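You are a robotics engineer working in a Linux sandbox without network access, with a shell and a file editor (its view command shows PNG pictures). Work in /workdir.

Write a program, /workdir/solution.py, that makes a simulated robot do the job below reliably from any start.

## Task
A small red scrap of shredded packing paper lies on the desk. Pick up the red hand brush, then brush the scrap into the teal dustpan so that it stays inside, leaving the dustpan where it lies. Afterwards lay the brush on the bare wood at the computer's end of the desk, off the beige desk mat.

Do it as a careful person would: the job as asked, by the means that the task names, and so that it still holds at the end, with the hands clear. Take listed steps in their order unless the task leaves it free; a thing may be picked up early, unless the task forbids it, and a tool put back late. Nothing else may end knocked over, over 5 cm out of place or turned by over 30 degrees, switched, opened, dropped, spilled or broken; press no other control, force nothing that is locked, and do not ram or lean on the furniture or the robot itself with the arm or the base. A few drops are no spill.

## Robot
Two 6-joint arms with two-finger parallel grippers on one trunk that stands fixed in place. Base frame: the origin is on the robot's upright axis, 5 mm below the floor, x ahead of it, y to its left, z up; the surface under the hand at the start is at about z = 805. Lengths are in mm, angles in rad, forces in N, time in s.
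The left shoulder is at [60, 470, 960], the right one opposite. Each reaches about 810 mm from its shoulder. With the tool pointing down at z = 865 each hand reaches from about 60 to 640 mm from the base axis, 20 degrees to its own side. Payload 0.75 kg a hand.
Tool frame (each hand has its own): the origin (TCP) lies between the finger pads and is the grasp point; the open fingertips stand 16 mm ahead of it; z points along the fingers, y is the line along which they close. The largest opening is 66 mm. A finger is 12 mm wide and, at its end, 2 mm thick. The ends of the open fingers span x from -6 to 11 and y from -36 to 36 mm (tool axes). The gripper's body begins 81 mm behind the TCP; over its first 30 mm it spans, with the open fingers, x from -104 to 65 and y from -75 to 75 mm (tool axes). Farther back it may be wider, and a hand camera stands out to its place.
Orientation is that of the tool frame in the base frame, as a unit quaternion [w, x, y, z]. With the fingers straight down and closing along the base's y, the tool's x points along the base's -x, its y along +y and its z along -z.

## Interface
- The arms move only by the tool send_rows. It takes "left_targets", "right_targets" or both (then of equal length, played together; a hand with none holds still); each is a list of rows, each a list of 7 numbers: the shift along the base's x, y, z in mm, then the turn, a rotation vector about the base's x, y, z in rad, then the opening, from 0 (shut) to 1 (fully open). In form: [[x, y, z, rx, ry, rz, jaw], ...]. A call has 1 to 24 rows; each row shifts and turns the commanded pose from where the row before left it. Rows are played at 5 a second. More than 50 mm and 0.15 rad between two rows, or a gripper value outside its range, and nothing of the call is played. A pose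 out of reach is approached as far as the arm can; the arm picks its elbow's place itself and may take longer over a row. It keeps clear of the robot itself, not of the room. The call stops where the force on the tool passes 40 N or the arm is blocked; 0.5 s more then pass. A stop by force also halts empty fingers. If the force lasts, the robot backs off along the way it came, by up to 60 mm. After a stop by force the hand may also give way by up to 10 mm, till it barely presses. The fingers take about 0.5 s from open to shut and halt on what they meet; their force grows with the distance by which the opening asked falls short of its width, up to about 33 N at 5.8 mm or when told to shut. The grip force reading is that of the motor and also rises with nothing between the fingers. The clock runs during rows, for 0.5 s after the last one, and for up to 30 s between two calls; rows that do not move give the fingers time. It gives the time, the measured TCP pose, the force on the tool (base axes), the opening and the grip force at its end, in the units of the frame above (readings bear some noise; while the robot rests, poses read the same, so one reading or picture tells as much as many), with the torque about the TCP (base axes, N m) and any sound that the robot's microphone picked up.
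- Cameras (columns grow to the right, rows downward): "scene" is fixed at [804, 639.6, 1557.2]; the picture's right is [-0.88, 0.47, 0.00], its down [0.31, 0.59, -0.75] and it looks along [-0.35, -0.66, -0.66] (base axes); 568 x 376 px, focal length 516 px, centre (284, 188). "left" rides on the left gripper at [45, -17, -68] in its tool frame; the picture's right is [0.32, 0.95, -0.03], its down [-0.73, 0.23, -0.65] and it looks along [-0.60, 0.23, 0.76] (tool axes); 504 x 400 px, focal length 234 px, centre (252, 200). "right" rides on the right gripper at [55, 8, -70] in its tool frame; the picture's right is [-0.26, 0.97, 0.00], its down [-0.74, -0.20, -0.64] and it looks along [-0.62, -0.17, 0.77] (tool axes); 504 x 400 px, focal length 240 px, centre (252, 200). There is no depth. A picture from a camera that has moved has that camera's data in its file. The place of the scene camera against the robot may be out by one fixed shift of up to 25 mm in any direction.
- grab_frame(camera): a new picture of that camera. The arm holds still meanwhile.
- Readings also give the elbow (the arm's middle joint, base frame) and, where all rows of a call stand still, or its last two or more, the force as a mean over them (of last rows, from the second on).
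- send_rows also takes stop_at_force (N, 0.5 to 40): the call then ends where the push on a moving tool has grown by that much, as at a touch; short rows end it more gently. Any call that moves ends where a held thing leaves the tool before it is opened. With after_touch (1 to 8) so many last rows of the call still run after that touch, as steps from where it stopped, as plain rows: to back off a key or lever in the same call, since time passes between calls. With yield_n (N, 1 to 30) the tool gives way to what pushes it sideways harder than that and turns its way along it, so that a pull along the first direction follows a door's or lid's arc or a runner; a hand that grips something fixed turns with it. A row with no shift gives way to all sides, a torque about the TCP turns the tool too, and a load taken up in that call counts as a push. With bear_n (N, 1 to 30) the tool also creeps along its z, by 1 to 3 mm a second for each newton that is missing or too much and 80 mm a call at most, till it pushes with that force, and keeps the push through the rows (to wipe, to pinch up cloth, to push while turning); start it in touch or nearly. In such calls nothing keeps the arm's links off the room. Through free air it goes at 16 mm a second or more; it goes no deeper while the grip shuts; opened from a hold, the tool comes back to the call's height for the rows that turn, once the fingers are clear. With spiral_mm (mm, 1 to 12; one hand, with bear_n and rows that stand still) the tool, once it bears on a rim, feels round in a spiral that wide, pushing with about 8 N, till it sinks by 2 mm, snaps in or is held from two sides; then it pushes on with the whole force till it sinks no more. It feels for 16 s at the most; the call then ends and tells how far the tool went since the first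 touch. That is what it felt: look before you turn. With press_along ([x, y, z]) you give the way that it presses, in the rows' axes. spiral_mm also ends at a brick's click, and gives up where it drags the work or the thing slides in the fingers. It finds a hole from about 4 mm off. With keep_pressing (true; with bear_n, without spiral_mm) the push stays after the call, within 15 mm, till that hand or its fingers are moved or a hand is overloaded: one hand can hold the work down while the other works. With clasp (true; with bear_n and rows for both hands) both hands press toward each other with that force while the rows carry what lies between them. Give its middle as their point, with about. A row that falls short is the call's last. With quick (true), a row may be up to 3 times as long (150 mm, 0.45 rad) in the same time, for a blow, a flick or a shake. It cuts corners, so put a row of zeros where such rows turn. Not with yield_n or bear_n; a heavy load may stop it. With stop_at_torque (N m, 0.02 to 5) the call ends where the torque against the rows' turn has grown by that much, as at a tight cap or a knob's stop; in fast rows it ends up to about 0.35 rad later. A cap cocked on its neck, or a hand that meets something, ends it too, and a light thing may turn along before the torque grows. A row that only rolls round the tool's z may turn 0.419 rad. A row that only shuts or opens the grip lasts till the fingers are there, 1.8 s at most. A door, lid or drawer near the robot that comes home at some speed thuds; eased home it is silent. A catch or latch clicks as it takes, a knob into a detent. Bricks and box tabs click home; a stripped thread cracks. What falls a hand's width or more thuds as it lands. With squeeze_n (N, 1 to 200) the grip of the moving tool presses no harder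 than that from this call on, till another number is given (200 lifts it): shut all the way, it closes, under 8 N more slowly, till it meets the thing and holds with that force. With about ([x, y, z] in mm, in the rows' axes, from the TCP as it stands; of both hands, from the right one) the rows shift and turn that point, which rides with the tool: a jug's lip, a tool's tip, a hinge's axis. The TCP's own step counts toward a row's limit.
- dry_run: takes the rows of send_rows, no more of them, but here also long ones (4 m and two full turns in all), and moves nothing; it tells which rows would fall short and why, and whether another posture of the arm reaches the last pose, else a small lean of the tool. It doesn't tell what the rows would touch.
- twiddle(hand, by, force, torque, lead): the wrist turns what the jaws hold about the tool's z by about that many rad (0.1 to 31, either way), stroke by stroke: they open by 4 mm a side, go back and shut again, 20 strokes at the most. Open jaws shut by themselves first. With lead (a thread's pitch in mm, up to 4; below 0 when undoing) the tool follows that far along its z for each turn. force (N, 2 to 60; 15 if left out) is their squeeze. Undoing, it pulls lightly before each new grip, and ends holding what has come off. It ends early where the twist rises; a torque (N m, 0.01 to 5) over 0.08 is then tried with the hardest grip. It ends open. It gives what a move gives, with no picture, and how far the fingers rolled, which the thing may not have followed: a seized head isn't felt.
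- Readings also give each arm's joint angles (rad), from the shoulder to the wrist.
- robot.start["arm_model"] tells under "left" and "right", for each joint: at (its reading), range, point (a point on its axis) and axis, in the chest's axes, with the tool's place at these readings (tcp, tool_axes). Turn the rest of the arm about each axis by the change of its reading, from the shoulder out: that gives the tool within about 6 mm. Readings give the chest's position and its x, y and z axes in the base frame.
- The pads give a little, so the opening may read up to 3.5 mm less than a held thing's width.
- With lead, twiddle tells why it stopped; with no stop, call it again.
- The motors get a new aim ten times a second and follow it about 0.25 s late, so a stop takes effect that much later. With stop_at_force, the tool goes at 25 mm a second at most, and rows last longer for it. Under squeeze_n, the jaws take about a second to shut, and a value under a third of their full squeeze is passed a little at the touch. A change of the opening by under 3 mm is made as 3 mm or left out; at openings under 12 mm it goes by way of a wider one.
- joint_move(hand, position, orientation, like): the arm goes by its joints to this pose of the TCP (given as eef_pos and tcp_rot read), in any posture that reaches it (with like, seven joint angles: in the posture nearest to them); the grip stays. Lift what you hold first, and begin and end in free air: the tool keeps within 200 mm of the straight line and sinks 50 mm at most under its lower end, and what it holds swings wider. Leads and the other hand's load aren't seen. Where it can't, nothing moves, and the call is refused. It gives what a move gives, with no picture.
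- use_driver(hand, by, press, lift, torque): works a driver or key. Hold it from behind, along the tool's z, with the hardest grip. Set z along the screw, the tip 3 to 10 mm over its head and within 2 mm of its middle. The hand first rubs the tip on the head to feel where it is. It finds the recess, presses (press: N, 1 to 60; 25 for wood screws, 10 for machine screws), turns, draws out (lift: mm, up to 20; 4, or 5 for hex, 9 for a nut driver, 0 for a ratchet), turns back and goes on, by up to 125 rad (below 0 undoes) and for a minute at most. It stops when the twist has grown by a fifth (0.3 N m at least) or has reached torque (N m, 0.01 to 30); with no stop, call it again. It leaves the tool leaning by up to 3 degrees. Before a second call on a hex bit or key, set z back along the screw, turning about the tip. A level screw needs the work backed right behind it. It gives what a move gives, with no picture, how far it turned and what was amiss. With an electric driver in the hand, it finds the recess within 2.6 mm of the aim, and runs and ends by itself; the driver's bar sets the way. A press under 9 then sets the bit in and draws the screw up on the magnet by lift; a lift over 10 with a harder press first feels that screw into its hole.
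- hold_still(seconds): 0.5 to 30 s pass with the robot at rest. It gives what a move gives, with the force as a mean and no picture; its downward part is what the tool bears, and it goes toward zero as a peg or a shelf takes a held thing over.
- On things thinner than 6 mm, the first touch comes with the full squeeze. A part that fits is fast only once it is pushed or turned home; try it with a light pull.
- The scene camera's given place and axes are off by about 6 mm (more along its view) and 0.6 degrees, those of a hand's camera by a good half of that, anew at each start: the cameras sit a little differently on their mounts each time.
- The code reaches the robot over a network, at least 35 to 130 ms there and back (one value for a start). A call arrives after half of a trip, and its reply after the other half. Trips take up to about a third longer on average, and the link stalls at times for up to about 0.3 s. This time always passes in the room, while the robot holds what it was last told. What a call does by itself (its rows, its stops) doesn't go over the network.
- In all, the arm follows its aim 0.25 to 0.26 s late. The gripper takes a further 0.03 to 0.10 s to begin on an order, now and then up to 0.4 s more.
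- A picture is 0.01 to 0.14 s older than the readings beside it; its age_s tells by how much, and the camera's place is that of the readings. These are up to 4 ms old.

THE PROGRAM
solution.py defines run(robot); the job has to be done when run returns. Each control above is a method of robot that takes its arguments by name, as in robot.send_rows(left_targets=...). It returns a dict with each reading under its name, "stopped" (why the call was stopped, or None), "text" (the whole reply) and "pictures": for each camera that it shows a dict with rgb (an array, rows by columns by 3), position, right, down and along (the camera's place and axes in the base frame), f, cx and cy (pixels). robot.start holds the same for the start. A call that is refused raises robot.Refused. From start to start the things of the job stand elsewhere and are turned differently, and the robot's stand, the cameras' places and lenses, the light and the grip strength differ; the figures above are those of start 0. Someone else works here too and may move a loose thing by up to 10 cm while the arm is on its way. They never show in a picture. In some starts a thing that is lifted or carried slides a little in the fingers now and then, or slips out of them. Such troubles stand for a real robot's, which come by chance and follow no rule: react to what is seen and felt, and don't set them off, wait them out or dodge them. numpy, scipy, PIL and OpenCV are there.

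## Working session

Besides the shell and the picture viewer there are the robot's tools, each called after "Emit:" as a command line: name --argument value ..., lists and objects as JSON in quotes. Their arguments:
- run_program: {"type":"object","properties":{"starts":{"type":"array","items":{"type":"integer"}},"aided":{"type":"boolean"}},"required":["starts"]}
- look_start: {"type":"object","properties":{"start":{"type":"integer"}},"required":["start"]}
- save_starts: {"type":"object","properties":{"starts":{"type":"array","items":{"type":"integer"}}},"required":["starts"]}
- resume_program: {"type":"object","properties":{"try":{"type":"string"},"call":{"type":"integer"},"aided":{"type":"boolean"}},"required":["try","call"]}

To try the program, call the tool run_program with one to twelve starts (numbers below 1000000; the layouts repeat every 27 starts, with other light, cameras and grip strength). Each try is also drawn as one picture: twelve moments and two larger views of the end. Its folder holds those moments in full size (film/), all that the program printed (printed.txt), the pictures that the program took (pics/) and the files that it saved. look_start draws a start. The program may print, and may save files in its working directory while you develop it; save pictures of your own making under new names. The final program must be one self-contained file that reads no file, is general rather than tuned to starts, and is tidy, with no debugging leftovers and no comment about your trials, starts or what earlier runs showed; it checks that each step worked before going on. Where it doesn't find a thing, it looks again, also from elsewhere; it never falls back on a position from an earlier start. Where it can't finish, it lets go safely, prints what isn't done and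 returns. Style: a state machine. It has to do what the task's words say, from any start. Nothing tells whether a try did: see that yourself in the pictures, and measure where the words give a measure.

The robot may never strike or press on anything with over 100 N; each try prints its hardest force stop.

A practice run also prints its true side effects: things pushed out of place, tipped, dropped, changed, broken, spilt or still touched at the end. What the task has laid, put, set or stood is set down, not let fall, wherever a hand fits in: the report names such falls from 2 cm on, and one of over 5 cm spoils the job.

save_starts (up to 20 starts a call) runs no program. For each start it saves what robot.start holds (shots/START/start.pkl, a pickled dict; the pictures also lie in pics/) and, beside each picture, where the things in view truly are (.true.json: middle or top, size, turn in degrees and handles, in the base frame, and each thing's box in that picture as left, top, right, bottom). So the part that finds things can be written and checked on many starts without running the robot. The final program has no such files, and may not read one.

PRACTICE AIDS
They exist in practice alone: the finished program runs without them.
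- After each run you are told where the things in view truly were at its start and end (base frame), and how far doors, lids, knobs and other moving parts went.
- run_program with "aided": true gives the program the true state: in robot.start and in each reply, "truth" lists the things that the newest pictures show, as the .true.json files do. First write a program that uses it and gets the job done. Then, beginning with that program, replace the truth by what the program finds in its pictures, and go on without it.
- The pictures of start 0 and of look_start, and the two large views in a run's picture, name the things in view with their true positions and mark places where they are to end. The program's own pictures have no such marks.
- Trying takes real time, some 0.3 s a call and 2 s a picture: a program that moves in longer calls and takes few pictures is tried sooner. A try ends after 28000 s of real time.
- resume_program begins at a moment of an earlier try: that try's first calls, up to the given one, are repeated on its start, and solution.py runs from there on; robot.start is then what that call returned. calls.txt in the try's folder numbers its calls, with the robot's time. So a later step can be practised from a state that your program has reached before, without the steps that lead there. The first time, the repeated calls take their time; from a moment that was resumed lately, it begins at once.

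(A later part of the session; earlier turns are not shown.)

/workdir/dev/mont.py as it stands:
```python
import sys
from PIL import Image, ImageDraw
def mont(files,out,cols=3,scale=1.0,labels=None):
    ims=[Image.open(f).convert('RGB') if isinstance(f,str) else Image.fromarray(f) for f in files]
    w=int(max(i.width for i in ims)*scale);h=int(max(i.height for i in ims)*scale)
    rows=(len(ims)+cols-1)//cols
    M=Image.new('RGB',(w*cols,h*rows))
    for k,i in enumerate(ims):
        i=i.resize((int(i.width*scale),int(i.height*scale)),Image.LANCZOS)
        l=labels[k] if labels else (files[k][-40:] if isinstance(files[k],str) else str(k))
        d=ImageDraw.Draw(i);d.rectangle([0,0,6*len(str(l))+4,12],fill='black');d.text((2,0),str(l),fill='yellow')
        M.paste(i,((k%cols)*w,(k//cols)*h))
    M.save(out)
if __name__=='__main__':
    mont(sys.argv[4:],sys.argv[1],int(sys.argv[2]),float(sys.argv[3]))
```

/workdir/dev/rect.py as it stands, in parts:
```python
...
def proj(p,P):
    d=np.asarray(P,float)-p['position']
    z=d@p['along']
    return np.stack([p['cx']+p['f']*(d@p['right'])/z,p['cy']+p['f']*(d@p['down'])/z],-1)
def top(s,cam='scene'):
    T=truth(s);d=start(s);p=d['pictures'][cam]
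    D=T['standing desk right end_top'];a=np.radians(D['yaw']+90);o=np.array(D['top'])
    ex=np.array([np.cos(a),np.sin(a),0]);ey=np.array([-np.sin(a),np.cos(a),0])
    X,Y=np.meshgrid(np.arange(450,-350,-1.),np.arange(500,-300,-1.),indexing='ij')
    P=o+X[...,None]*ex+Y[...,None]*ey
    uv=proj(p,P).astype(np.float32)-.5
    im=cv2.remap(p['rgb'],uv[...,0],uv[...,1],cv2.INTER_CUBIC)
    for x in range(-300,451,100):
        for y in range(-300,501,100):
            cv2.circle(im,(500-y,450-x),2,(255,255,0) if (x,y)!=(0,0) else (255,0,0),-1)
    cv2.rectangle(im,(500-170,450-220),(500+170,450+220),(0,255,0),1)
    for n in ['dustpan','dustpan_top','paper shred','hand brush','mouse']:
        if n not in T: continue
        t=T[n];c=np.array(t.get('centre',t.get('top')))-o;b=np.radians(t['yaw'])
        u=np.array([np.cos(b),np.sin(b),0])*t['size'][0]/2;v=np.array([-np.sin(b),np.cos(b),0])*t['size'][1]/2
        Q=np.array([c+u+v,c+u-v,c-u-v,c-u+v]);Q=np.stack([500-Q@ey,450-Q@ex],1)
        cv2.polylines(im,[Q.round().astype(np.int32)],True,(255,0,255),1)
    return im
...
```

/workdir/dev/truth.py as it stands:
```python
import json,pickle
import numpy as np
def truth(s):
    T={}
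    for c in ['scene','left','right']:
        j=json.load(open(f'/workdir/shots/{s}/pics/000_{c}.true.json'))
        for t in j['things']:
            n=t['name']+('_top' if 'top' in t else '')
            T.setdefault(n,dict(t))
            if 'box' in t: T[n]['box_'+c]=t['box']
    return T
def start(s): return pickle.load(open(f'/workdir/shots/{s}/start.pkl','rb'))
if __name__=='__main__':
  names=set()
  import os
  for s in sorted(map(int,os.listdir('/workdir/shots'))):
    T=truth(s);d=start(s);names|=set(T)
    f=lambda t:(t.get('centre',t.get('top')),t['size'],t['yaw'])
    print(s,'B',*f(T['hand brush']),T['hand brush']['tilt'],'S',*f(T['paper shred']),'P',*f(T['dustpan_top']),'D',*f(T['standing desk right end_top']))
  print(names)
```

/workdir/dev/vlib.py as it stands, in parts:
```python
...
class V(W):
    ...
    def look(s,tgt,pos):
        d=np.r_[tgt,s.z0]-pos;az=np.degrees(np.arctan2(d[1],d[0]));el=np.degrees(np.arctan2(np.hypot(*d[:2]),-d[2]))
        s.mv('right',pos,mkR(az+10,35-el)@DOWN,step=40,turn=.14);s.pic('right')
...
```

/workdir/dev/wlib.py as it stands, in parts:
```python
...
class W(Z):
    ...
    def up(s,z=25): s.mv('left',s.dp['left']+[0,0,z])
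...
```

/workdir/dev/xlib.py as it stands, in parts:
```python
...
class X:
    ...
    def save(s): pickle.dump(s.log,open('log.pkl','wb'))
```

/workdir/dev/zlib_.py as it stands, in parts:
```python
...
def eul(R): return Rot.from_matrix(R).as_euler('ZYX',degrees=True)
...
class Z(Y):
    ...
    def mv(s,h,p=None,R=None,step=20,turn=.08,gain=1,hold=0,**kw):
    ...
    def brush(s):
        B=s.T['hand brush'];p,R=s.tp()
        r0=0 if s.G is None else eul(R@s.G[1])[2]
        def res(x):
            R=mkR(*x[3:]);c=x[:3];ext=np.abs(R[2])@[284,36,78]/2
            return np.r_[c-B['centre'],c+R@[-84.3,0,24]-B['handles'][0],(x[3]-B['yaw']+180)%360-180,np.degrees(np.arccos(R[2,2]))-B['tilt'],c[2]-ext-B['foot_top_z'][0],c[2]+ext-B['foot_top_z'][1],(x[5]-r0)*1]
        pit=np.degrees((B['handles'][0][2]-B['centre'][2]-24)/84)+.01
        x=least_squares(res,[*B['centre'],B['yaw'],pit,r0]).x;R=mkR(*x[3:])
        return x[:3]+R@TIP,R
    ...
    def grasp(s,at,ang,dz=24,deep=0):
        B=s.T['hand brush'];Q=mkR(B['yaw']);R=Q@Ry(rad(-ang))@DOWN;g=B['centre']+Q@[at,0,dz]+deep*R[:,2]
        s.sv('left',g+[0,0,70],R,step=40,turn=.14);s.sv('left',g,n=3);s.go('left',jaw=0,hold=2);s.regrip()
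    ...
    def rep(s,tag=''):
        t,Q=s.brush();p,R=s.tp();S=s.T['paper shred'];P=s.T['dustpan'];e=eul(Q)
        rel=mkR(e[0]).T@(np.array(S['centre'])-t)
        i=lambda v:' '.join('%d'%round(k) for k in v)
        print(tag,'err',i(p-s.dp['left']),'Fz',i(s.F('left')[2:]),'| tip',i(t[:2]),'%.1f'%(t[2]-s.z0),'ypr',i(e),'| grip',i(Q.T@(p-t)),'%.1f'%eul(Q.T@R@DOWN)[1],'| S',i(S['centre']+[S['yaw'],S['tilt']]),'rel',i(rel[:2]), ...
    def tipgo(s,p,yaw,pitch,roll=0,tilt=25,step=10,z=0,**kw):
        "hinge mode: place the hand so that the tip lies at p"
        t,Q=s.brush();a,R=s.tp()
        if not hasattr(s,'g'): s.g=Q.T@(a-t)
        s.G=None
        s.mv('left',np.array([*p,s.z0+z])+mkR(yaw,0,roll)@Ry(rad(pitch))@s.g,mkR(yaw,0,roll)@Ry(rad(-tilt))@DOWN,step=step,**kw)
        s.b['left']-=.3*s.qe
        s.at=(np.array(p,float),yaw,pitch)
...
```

View /workdir/runs/020_start16/film.png

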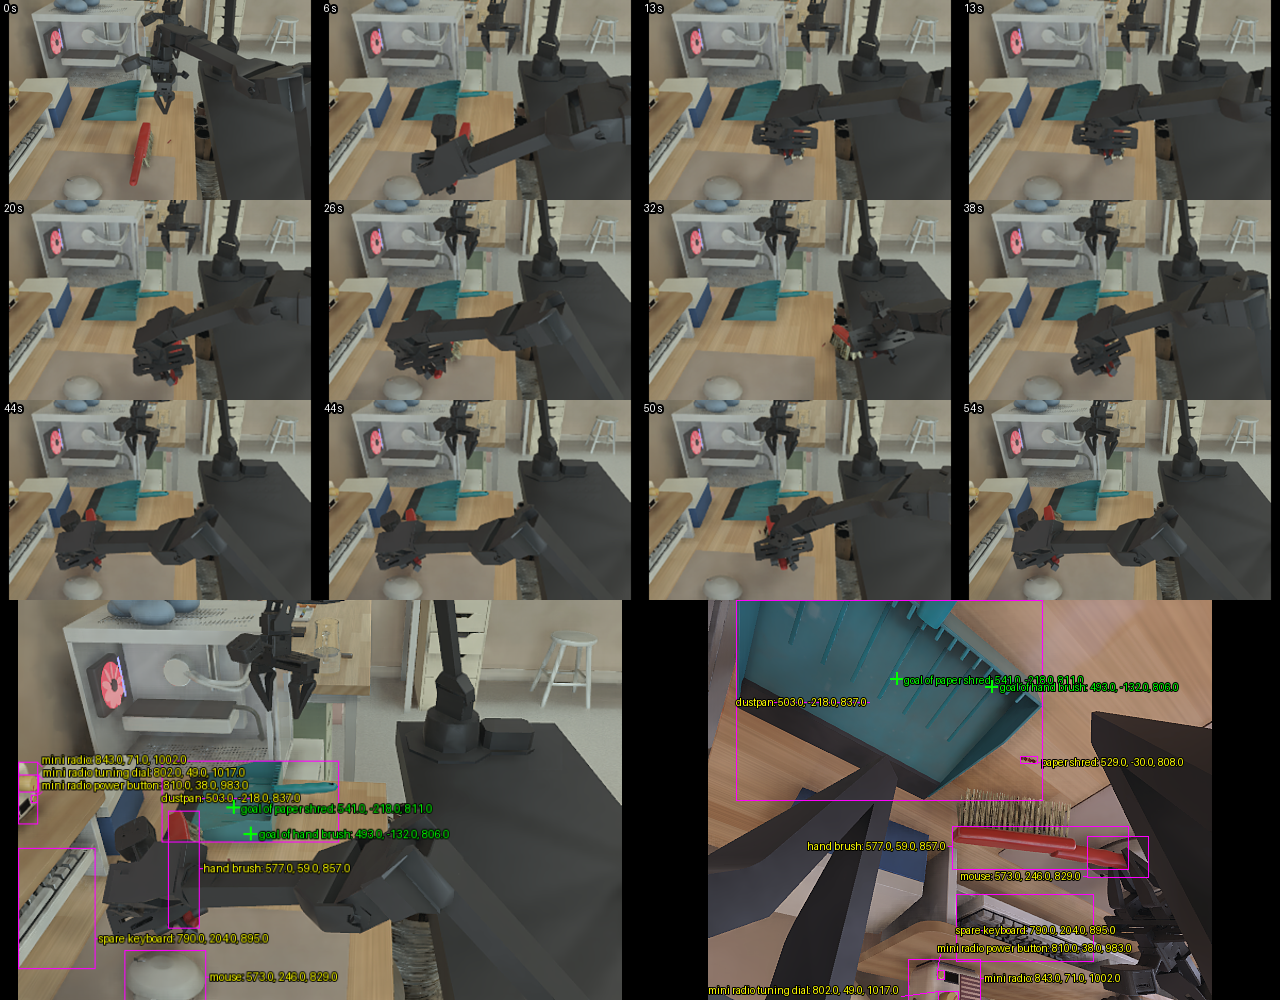

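```bash
cd /workdir
python - <<'E'
import sys;sys.path.insert(0,'/workdir/dev')
from zlib_ import *
from truth import *
import glob
d=start(0);print(np.array(d['arm_model']['left']['range']).round(2).tolist())
for r in sorted(glob.glob('runs/*/log.pkl')):
    L=pickle.load(open(r,'rb'));print(r,max(x.get('left_finger_force',0) for x in L),end='; ')
def ray(s,u,v):
    p=start(s)['pictures']['scene'];r=np.array(p['along'])+(u-p['cx'])/p['f']*np.array(p['right'])+(v-p['cy'])/p['f']*np.array(p['down']);return np.array(p['position']),r/np.linalg.norm(r)
print()
for s in range(27): print(s,np.round(start(s)['pictures']['scene']['position']),end=' ')
print()
for z in(850,870,890):
  for n,s,u,v in[('corner',1,(949-624)/1.1,121/1.1),('corner',4,330/1.1,(502-413)/1.1),('pole',1,(1215-624)/1.1,192/1.1),('pole',5,(1143-624)/1.1,(601-413)/1.1),('edge',2,(1516-1248)/1.1,66/1.1),('edge',2,(1322-1248)/1.1,412/1.1),('edge',5,(1018-624)/1.1,(824-413)/1.1)]:
    o,r=ray(s,u,v);print(n,s,(o+r*(z-o[2])/r[2]).round(),end=' ')
  print()
E
```

```text
[[-3.05, 3.05], [-1.82, 1.22], [0.0, 0.0], [0.03, 3.11], [-3.05, 3.05], [-1.83, 2.2], [-3.05, 3.05]]
runs/004_start0/log.pkl 33.3; runs/005_start0/log.pkl 0.2; runs/005_start1/log.pkl 0.2; runs/006_start0/log.pkl 33.6; runs/007_start0/log.pkl 33.4; runs/008_start0/log.pkl 33.3; runs/009_start0/log.pkl 33.4; runs/010_start0/log.pkl 33.2; runs/011_start0/log.pkl 33.3; runs/011_start16/log.pkl 33.2; runs/011_start25/log.pkl 33.4; runs/011_start3/log.pkl 33.5; runs/012_start16/log.pkl 33.3; runs/013_start16/log.pkl 33.5; runs/014_start16/log.pkl 33.9; runs/015_start16/log.pkl 34.0; runs/016_start0/log.pkl 33.8; runs/017_start7/log.pkl 33.4; runs/018_start0/log.pkl 34.0; runs/019_start0/log.pkl 34.2; runs/019_start16/log.pkl 33.5; runs/020_start16/log.pkl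 33.8; 
0 [ 804.  640. 1557.] 1 [ 722.  809. 1410.] 2 [ 569. -614. 1566.] 3 [ 700.  566. 1635.] 4 [ 733.  728. 1474.] 5 [ 585.  836. 1880.] 6 [ 585.  676. 1507.] 7 [ 651.  716. 1612.] 8 [ 829. -551. 1517.] 9 [ 669.  661. 1612.] 10 [ 599.  589. 1639.] 11 [ 708.  530. 1608.] 12 [ 450.  660. 1611.] 13 [ 528.  786. 1898.] 14 [ 704.  492. 1682.] 15 [ 819. -511. 1543.] 16 [ 348.  739. 1428.] 17 [ 758. 1001. 1714.] 18 [ 624.  808. 1460.] 19 [ -52. -384. 1654.] 20 [ 663.  808. 1414.] 21 [ 737. -548. 1599.] 22 [ 513.  522. 1697.] 23 [ 583.  575. 1645.] 24 [ 240.  780. 1497.] 25 [ 201.  722. 1482.] 26 [ 746.  644. 1555.] 
corner 1 [ 199. -502.  850.] corner 4 [ 194. -541.  850.] pole 1 [-169.   51.  850.] pole 5 [-184.   -2.  850.] edge 2 [182. 584. 850.] edge 2 [ 181. -337.  850.] edge 5 [327. 458. 850.] 
corner 1 [ 218. -455.  870.] corner 4 [ 211. -500.  870.] pole 1 [-137.   78.  870.] pole 5 [-169.   14.  870.] edge 2 [192. 551. 870.] edge 2 [ 192. -345.  870.] edge 5 [332. 465. 870.] 
corner 1 [ 237. -408.  890.] corner 4 [ 228. -459.  890.] pole 1 [-105.  105.  890.] pole 5 [-154.   30.  890.] edge 2 [203. 517. 890.] edge 2 [ 203. -352.  890.] edge 5 [337. 473. 890.] 
```

```bash
cd /workdir
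cat > solution.py <<'E'
import sys;sys.path.insert(0,'/workdir/dev')
from vlib import *
def run(robot):
    b=[t for t in robot.start['truth'] if t['name']=='hand brush'][0]['centre']
    x=V(robot,16 if b[1]<140 else 25,);h='left'
    x.look([400,0],[300,-200,1050])
    for at,tilt in[(-115,72),(-115,58),(-100,72),(-100,58)]:
        x.G=None;x.__dict__.pop('g',0)
        x.grasp(at,45);t,Q=x.brush();y=eul(Q)[0];out=[]
        for p in(5,10,15,20,25,30,35,40):
            x.tipgo(t[:2],y,p,tilt=tilt);a,Q=x.brush();out.append('%d:p%.0f h%.0f'%(p,eul(Q)[1],a[2]-x.z0))
            if a[2]-x.z0>12: break
        x.mv(h,hold=15);a,Q=x.brush();print(at,tilt,*out,'later p%.0f h%.0f'%(eul(Q)[1],a[2]-x.z0),'q',x.q(h));x.pic('right');x.pic('left')
        x.tipgo(t[:2],y,0,tilt=45);x.rep()
        x.go(h,jaw=1,hold=2);x.G=None;x.up(50)
    x.save()
E
cat > dev/e6.py <<'E'
import sys;sys.path.insert(0,'/workdir/dev')
from zlib_ import *
for r in['017_start7','019_start0','020_start16','011_start25','011_start3']:
    L=pickle.load(open('runs/'+r+'/log.pkl','rb'));K=Kin(L[0],'left');T=[];FF=[]
    for d in L[:110]:
        if 'left_eef_pos' not in d or 'sg' not in d or d['hand']!='left' or d['stopped']: continue
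        q=np.array(d['left_joint angles'])[K.J];J=K.fk(q,True)[2];J[:3]/=1000
        T.append(J.T@np.r_[d['left_contact_force'],d['left_wrist_torque']]);FF.append((q[2],np.linalg.norm(d['left_contact_force'])))
    T=np.abs(T);print(r,np.percentile(T,[50,90,100],axis=0).round(2).tolist())
    FF=np.array(FF);print('   ',[(a,round(FF[(FF[:,0]>=a)&(FF[:,0]<a+.2),1].max(initial=0))) for a in(.2,.4,.6,.8,1.,1.2,1.4)])
for e in(.3,.5,.7,.9,1.1):
    p,R=K.fk([0,.5,e,0,1,0]);print(e,np.linalg.norm(p-200*R[:,2]-[60,470,960]))
E
python dev/e6.py
```

```text
017_start7 [[0.33, 2.5, 3.91, 0.22, 2.19, 0.03], [1.15, 5.13, 7.0, 0.55, 5.52, 0.06], [2.9, 6.7, 8.08, 0.78, 7.17, 0.13]]
    [(0.2, 30), (0.4, 37), (0.6, 38), (0.8, 28), (1.0, 30), (1.2, 28), (1.4, 24)]
019_start0 [[0.44, 1.4, 4.84, 0.12, 2.89, 0.06], [1.67, 3.6, 5.95, 0.43, 3.77, 0.11], [3.69, 6.0, 7.0, 1.05, 5.4, 0.14]]
    [(0.2, 0), (0.4, 0), (0.6, 0), (0.8, 28), (1.0, 29), (1.2, 25), (1.4, 24)]
020_start16 [[1.7, 1.37, 4.89, 0.54, 2.77, 0.05], [3.32, 2.75, 6.51, 1.32, 4.76, 0.11], [4.62, 4.47, 6.85, 1.62, 5.24, 0.17]]
    [(0.2, 0), (0.4, 0), (0.6, 0), (0.8, 28), (1.0, 30), (1.2, 26), (1.4, 24)]
011_start25 [[0.35, 2.69, 6.25, 0.16, 3.92, 0.04], [1.11, 4.3, 7.83, 0.41, 5.7, 0.07], [1.62, 5.92, 9.02, 0.91, 7.28, 0.11]]
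    [(0.2, 21), (0.4, 0), (0.6, 37), (0.8, 32), (1.0, 26), (1.2, 26), (1.4, 21)]
011_start3 [[0.39, 1.83, 5.35, 0.13, 3.28, 0.04], [1.18, 3.78, 6.79, 0.28, 4.76, 0.06], [1.92, 5.11, 7.56, 0.58, 5.62, 0.1]]
    [(0.2, 14), (0.4, 24), (0.6, 29), (0.8, 26), (1.0, 25), (1.2, 20), (1.4, 19)]
0.3 604.8182948782713
0.5 598.6698515689334
0.7 586.540341698386
0.9 568.5510004446934
1.1 544.8816390609222
```

Emit:
run_program --starts '[16,25]' --aided true

```text
start 16: the program ran to its end; ended at 113 s after 77 calls; force stops 0; side effects: none; picture: runs/021_start16/film.png
truly, at the start (base frame, mm): hand brush middle [416.0, 133.0, 847.0], turned -93.0 degrees; paper shred middle [329.0, 21.0, 807.0], turned 57.0 degrees; dustpan top [541.0, -218.0, 811.0], turned 0.0 degrees; standing desk right end top [493.0, -132.0, 806.0], turned -93.0 degrees; mouse middle [573.0, 246.0, 829.0], turned -105.0 degrees; dustpan middle [503.0, -218.0, 837.0], turned 0.0 degrees; computer glass door middle [469.0, -520.0, 931.0], turned to 0.0 degrees (shut 0.0, open 100.0); desk keyboard menu key middle [571.0, 417.0, 835.0], slid to -0.0 (shut 0.0, open 4.0); desk keyboard function key middle [572.0, 441.0, 835.0], slid to -0.0 (shut 0.0, open 4.0)
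truly, at the end (base frame, mm): hand brush middle [389.0, 127.0, 849.0], turned -98.0 degrees; paper shred middle [329.0, 21.0, 808.0], turned 57.0 degrees; dustpan top [541.0, -218.0, 811.0], turned 0.0 degrees; standing desk right end top [493.0, -132.0, 807.0], turned -93.0 degrees; mouse middle [573.0, 246.0, 829.0], turned -105.0 degrees; desk keyboard second control key middle [571.0, 393.0, 836.0], slid to -0.0 (shut 0.0, open 4.0); desk keyboard menu key middle [571.0, 417.0, 836.0], slid to -0.0 (shut 0.0, open 4.0); desk keyboard second shift key middle [590.0, 407.0, 836.0], slid to -0.0 (shut 0.0, open 4.0); desk keyboard enter key middle [609.0, 402.0, 836.0], slid to -0.0 (shut 0.0, open 4.0); desk keyboard function key middle [572.0, 441.0, 836.0], slid to -0.0 (shut 0.0, open 4.0); desk keyboard backslash key middle [628.0, 395.0, 836.0], slid to -0.0 (shut 0.0, open 4.0); desk keyboard backspace key middle [647.0, 399.0, 836.0], slid to -0.0 (shut 0.0, open 4.0); wrist rest middle [471.0, 525.0, 818.0], turned -91.0 degrees; dustpan middle [503.0, -218.0, 838.0], turned 0.0 degrees; desk mat middle [531.0, 527.0, 808.0], turned -93.0 degrees; desk keyboard space key middle [573.0, 536.0, 836.0], slid to -0.0 (shut 0.0, open 4.0)
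truly, parts that move: computer glass door turns from 0 (shut) to 100 (open) degrees: 0 at the start, 0 to 0 on the way, 0 at the end; desk keyboard menu key slides from 0 (shut) to 4 (open) mm: -0 at the start, -0 to -0 on the way, -0 at the end; desk keyboard function key slides from 0 (shut) to 4 (open) mm: -0 at the start, -0 to -0 on the way, -0 at the end; desk keyboard second control key slides from 0 (shut) to 4 (open) mm: -0 at the start, -0 to -0 on the way, -0 at the end; desk keyboard second shift key slides from 0 (shut) to 4 (open) mm: -0 at the start, -0 to -0 on the way, -0 at the end; desk keyboard enter key slides from 0 (shut) to 4 (open) mm: -0 at the start, -0 to -0 on the way, -0 at the end; desk keyboard backslash key slides from 0 (shut) to 4 (open) mm: -0 at the start, -0 to -0 on the way, -0 at the end; desk keyboard slash key slides from 0 (shut) to 4 (open) mm: -0 at the start, -0 to -0 on the way, -0 at the end
-115 72 5:p5 h-1 10:p11 h-0 15:p17 h-1 20:p22 h-2 25:p27 h-1 30:p33 h-2 35:p38 h-1 40:p41 h4 later p42 h3 q [ 0.3  0.3  1.9  1.5  1.2 -2. ]
 err -3 -2 5 Fz 7 | tip 397 -5 1.1 ypr -95 1 0 | grip -253 1 64 -46.7 | S 329 21 807 57 0 rel -20 -70 | P 503 -218 0
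-115 58 5:p5 h-1 10:p11 h-1 15:p16 h-1 20:p22 h-1 25:p27 h-1 30:p32 h-1 35:p37 h-1 40:p43 h-2 later p43 h-1 q [ 0.4  0.2  1.8  1.2  1.1 -1.8]
 err -3 -2 4 Fz 8 | tip 389 -6 3.0 ypr -95 0 0 | grip -254 1 62 -45.6 | S 329 21 807 57 0 rel -21 -63 | P 503 -218 0
-100 72 5:p5 h0 10:p11 h-0 15:p16 h-1 20:p22 h-1 25:p27 h-1 30:p32 h-1 35:p38 h-1 40:p42 h2 later p43 h-1 q [ 0.4  0.3  1.9  1.5  1.1 -2.1]
 err -4 -2 4 Fz 6 | tip 379 -7 2.0 ypr -96 0 0 | grip -238 1 61 -46.5 | S 329 21 808 57 0 rel -22 -52 | P 503 -218 0
-100 58 5:p5 h0 10:p11 h-0 15:p16 h-1 20:p22 h-0 25:p27 h-1 30:p32 h-1 35:p37 h-1 40:p43 h-1 later p43 h-1 q [ 0.4  0.2  1.8  1.2  1.1 -1.8]
 err -3 -2 4 Fz 9 | tip 372 -9 3.0 ypr -97 0 -1 | grip -239 0 59 -45.5 | S 329 21 808 57 0 rel -24 -46 | P 503 -218 0

start 25: the program ran to its end; ended at 110 s after 81 calls; force stops 0; side effects: none; picture: runs/021_start25/film.png
truly, at the start (base frame, mm): hand brush middle [417.0, 163.0, 847.0], turned -90.0 degrees; paper shred middle [323.0, -169.0, 807.0], turned -1.0 degrees; dustpan top [587.0, -173.0, 810.0], turned 0.0 degrees; standing desk right end top [506.0, -98.0, 805.0], turned -90.0 degrees; mouse middle [570.0, 283.0, 828.0], turned -102.0 degrees; computer glass door middle [498.0, -487.0, 930.0], turned to 0.0 degrees (shut 0.0, open 100.0); dustpan middle [549.0, -173.0, 837.0], turned 0.0 degrees
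truly, at the end (base frame, mm): hand brush middle [376.0, 142.0, 848.0], turned -100.0 degrees; paper shred middle [323.0, -169.0, 807.0], turned -1.0 degrees; dustpan top [587.0, -173.0, 811.0], turned 0.0 degrees; standing desk right end top [506.0, -98.0, 806.0], turned -90.0 degrees; mouse middle [570.0, 283.0, 829.0], turned -102.0 degrees; desk keyboard second control key middle [561.0, 430.0, 836.0], slid to -0.0 (shut 0.0, open 4.0); desk keyboard second shift key middle [580.0, 445.0, 835.0], slid to -0.0 (shut 0.0, open 4.0); desk keyboard enter key middle [599.0, 440.0, 835.0], slid to -0.0 (shut 0.0, open 4.0); desk keyboard backslash key middle [618.0, 434.0, 836.0], slid to -0.0 (shut 0.0, open 4.0); desk down button middle [238.0, -170.0, 743.0], slid to -0.0 (shut 0.0, open 2.0); desk keyboard backspace key middle [637.0, 439.0, 836.0], slid to -0.0 (shut 0.0, open 4.0); desk up button middle [238.0, -141.0, 743.0], slid to -0.0 (shut 0.0, open 2.0); wrist rest middle [455.0, 558.0, 818.0], turned -88.0 degrees; desk mat middle [515.0, 562.0, 808.0], turned -90.0 degrees; computer glass door middle [498.0, -487.0, 930.0], turned to 0.0 degrees (shut 0.0, open 100.0); dustpan middle [549.0, -173.0, 838.0], turned 0.0 degrees
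truly, parts that move: computer glass door turns from 0 (shut) to 100 (open) degrees: 0 at the start, 0 to 0 on the way, 0 at the end; desk down button slides from 0 (shut) to 2 (open) mm: -0 at the start, -0 to -0 on the way, -0 at the end; desk up button slides from 0 (shut) to 2 (open) mm: -0 at the start, -0 to -0 on the way, -0 at the end; desk keyboard second control key slides from 0 (shut) to 4 (open) mm: -0 at the start, -0 to -0 on the way, -0 at the end; desk keyboard second shift key slides from 0 (shut) to 4 (open) mm: -0 at the start, -0 to -0 on the way, -0 at the end; desk keyboard enter key slides from 0 (shut) to 4 (open) mm: -0 at the start, -0 to -0 on the way, -0 at the end; desk keyboard backslash key slides from 0 (shut) to 4 (open) mm: -0 at the start, -0 to -0 on the way, -0 at the end; desk keyboard quote key slides from 0 (shut) to 4 (open) mm: -0 at the start, -0 to -0 on the way, -0 at the end
-115 72 5:p5 h-1 10:p12 h-0 15:p17 h-1 20:p22 h-1 25:p28 h-1 30:p33 h-2 35:p38 h-1 40:p44 h-1 later p44 h-1 q [ 0.3  0.2  2.   1.4  1.1 -2.1]
 err -7 -2 0 Fz 6 | tip 399 22 10.9 ypr -93 -3 0 | grip -252 -1 63 -42.7 | S 323 -169 807 -1 0 rel 195 -66 | P 549 -173 0
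-115 58 5:p5 h0 10:p11 h-0 15:p16 h0 20:p21 h-0 25:p26 h-1 30:p32 h-1 35:p37 h-1 40:p42 h-1 later p43 h-1 q [ 0.4  0.1  1.9  1.1  1.  -1.8]
 err -6 -1 2 Fz 7 | tip 386 18 7.5 ypr -94 -2 0 | grip -252 -2 60 -43.8 | S 323 -169 807 -1 0 rel 191 -48 | P 549 -173 0
-100 72 5:p5 h0 10:p11 h-0 15:p17 h0 20:p22 h-0 25:p27 h-0 30:p33 h-1 35:p38 h-1 40:p43 h-1 later p43 h-1 q [ 0.4  0.2  2.   1.4  1.1 -2.1]
 err -5 -2 1 Fz 7 | tip 368 14 12.0 ypr -97 -3 0 | grip -237 -1 62 -42.4 | S 323 -169 807 -1 0 rel 187 -22 | P 549 -173 0
-100 58 5:p5 h1 10:p10 h1 15:p16 h0 20:p21 h-0 25:p26 h0 30:p32 h-1 35:p37 h-1 40:p42 h-1 later p42 h-1 q [ 0.4  0.2  1.9  1.1  1.1 -1.9]
 err -3 -3 4 Fz 8 | tip 356 10 7.1 ypr -99 -1 0 | grip -238 -1 63 -44.2 | S 323 -169 807 -1 0 rel 182 -4 | P 549 -173 0
```

```bash
cd /workdir
python - <<'E'
import sys;sys.path.insert(0,'/workdir/dev')
from zlib_ import *
from mont import mont
L=pickle.load(open('runs/011_start16/log.pkl','rb'))
P=[(i,d) for i,d in enumerate(L) if 'pic' in d];print([(i,d['cam']) for i,d in P])
mont([d['pic']['rgb'] for i,d in P[:12]],'dev/m.png',4,.95,[i for i,d in P[:12]])
E
```

```text
[(2, 'left'), (4, 'right'), (6, 'right'), (8, 'right'), (10, 'right'), (12, 'right'), (14, 'right'), (15, 'scene'), (17, 'left'), (19, 'left'), (21, 'left'), (23, 'left'), (26, 'left'), (29, 'left'), (31, 'left')]
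```

View /workdir/dev/m.png

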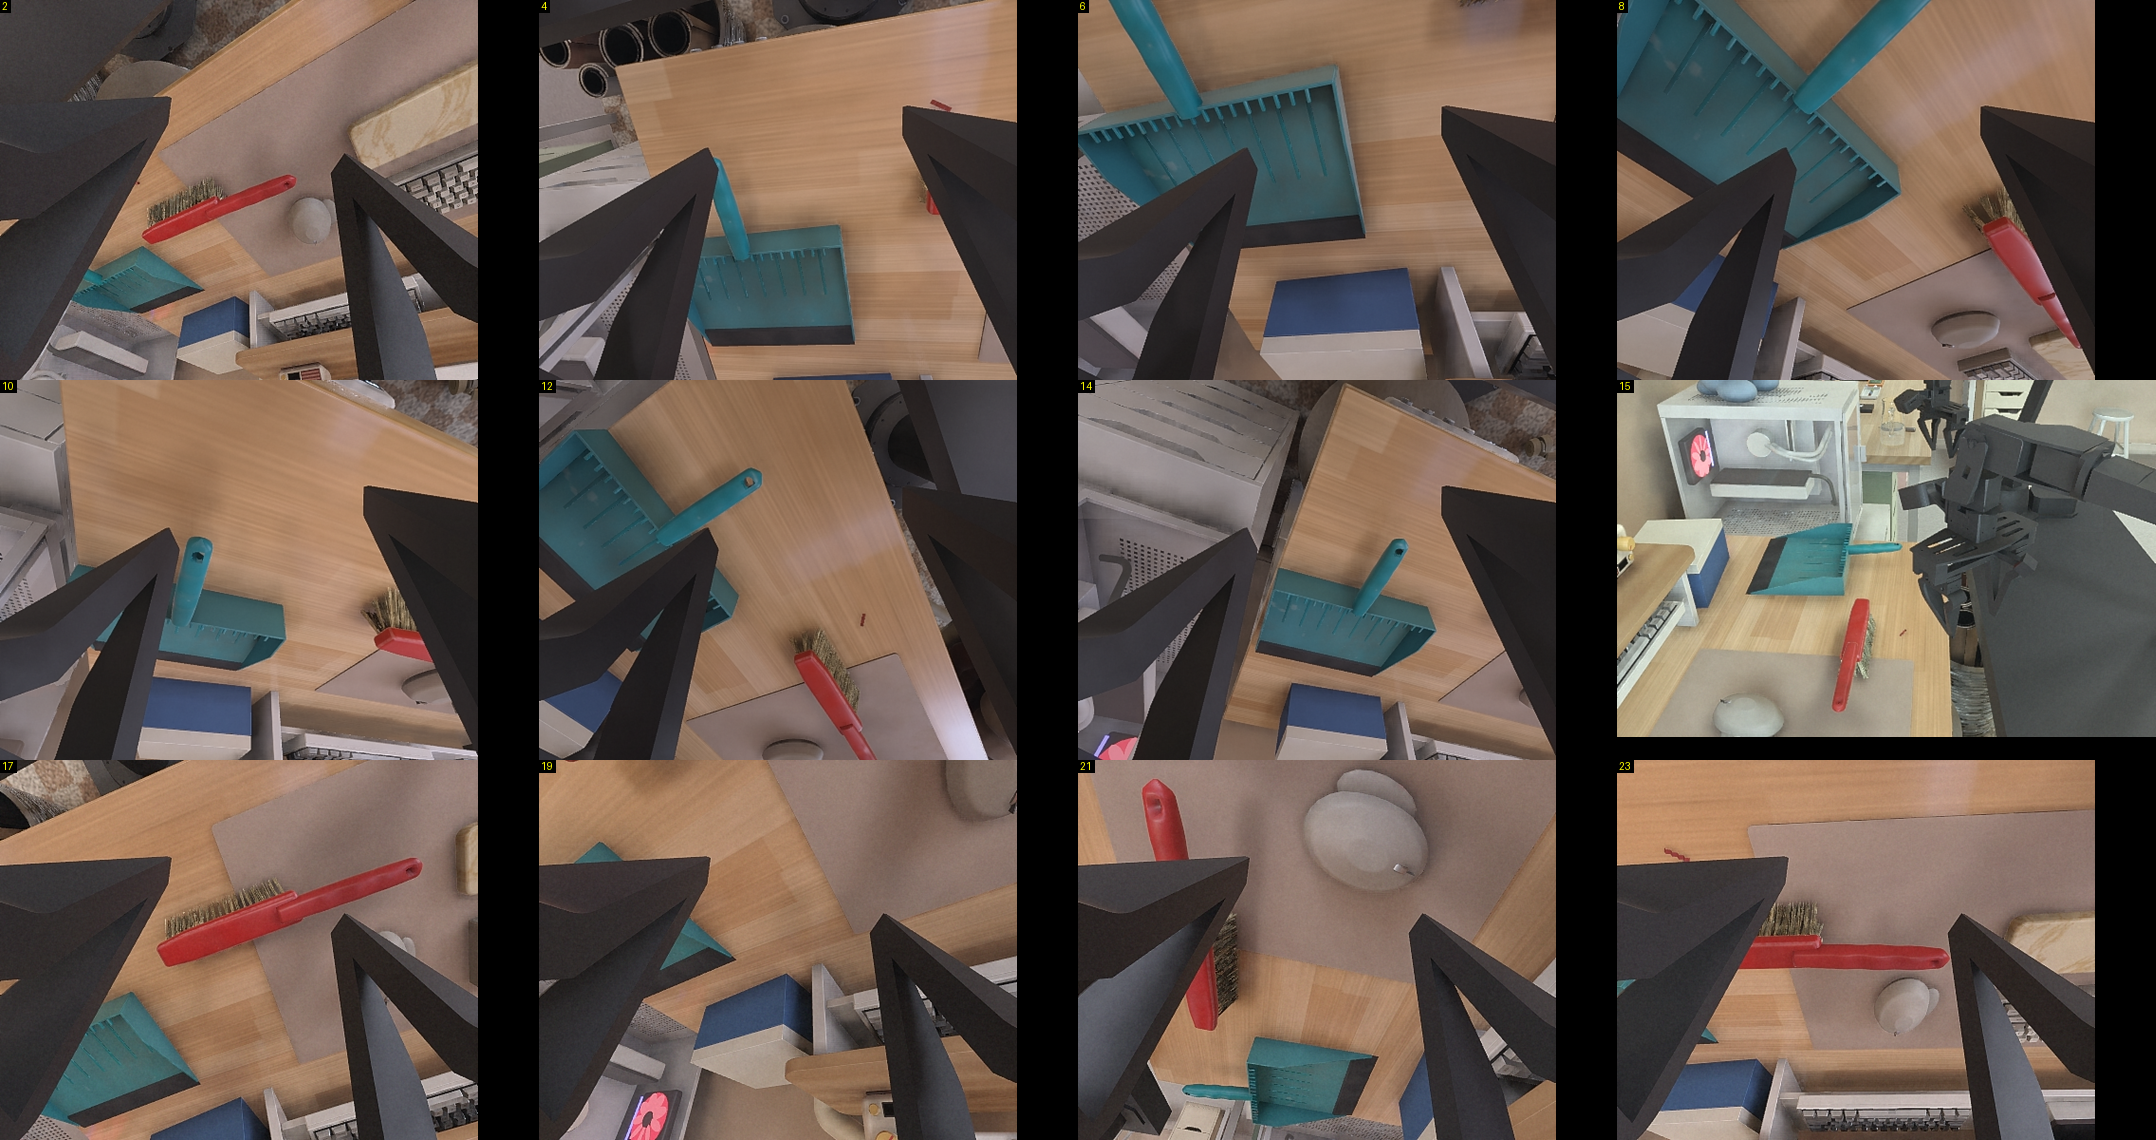

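```bash
cd /workdir && cat > dev/e7.py <<'E'
import sys;sys.path.insert(0,'/workdir/dev')
from truth import *
from rect import proj
import cv2
im=np.full((900,1200,3),255,np.uint8)
f=lambda a,b:(int(600+a*400),int(450-b*600))
for a in np.arange(-1.4,1.5,.2):
    cv2.line(im,f(a,-1),f(a,1),(220,220,220));cv2.putText(im,'%.1f'%a,f(a,-.72),0,.4,0)
    cv2.line(im,f(-2,a),f(2,a),(220,220,220));cv2.putText(im,'%.1f'%a,f(-1.49,a),0,.4,0)
for s in range(40):
    T=truth(s);d=start(s)
    for c in('scene','left','right'):
        p=d['pictures'][c];rgb=cv2.GaussianBlur(p['rgb'].astype(np.float32),(0,0),.6);L=np.log(rgb+8);A=L[...,0]-L[...,1];B=L[...,1]-L[...,2]
        def dot(a,b,col): cv2.circle(im,f(a,b),4,col,-1 if c=='scene' else 1)
        for n,col in(('dustpan',(0,160,160)),('hand brush',(255,0,0)),('paper shred',(255,0,255))):
            b=T[n].get('box_'+c)
            if not b: continue
            b=[int(v) for v in b];sl=np.s_[max(b[1],0):b[3]+1,max(b[0],0):b[2]+1];a=A[sl].ravel();bb=B[sl].ravel()
            if n=='dustpan': m=(a<-.15)&(bb>-.25)
            elif n=='hand brush': m=a-bb*.6>.4
            else: m=(a-bb*.6)>=np.sort(a-bb*.6)[-min(8,len(a))]
            if m.sum()>(100 if n!='paper shred' else 3):
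                dot(np.median(a[m]),np.median(bb[m]),col)
                if n=='paper shred': dot(np.median(a),np.median(bb),(200,130,0))
        m=(B<-.3)&(A<-.1)
        if m.sum()>500: dot(np.median(A[m]),np.median(B[m]),(0,0,255))
        m=rgb.max(2)<60
        if m.sum()>500: dot(np.median(A[m]),np.median(B[m]),(0,0,0))
        D=T['standing desk right end_top'];uv=proj(p,np.array(D['top'])+[60,270,0]).astype(int)
        if 5<uv[0]<500 and 5<uv[1]<370 and rgb[uv[1],uv[0]].max()>90: dot(A[uv[1]-3:uv[1]+3,uv[0]-3:uv[0]+3].mean(),B[uv[1]-3:uv[1]+3,uv[0]-3:uv[0]+3].mean(),(0,200,0))
cv2.imwrite('dev/m.png',im[...,::-1])
E
python dev/e7.py
```

```text
Traceback (most recent call last):
  File "/workdir/dev/e7.py", line 16, in <module>
    b=T[n].get('box_'+c)
      ~^^^
KeyError: 'paper shred'
```

View /workdir/dev/m.png

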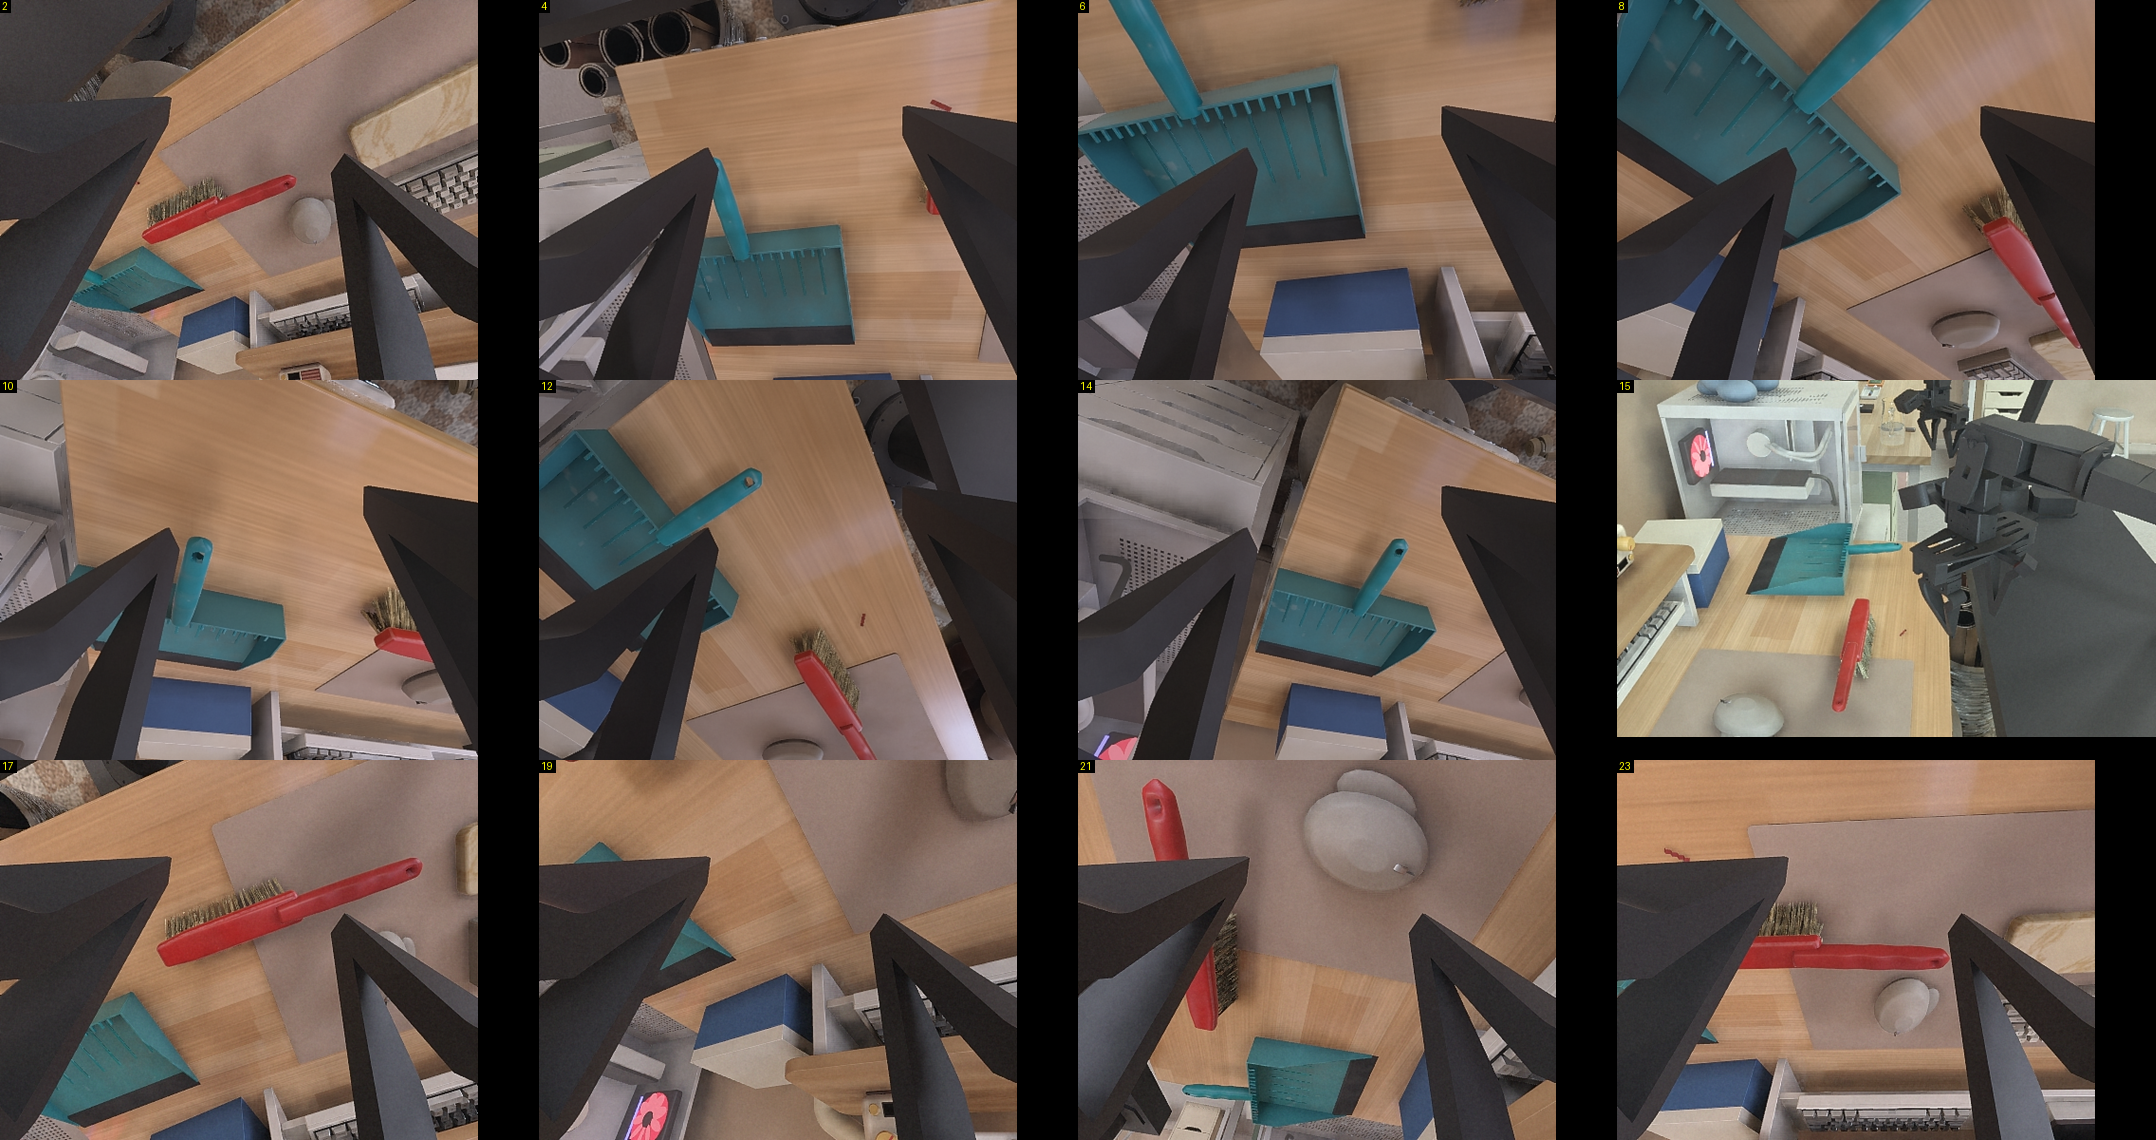

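```bash
cd /workdir && rm dev/m.png; sed -i "s/b=T\[n\].get/b=T.get(n,{}).get/" dev/e7.py && python dev/e7.py
```

```text
(no output)
```

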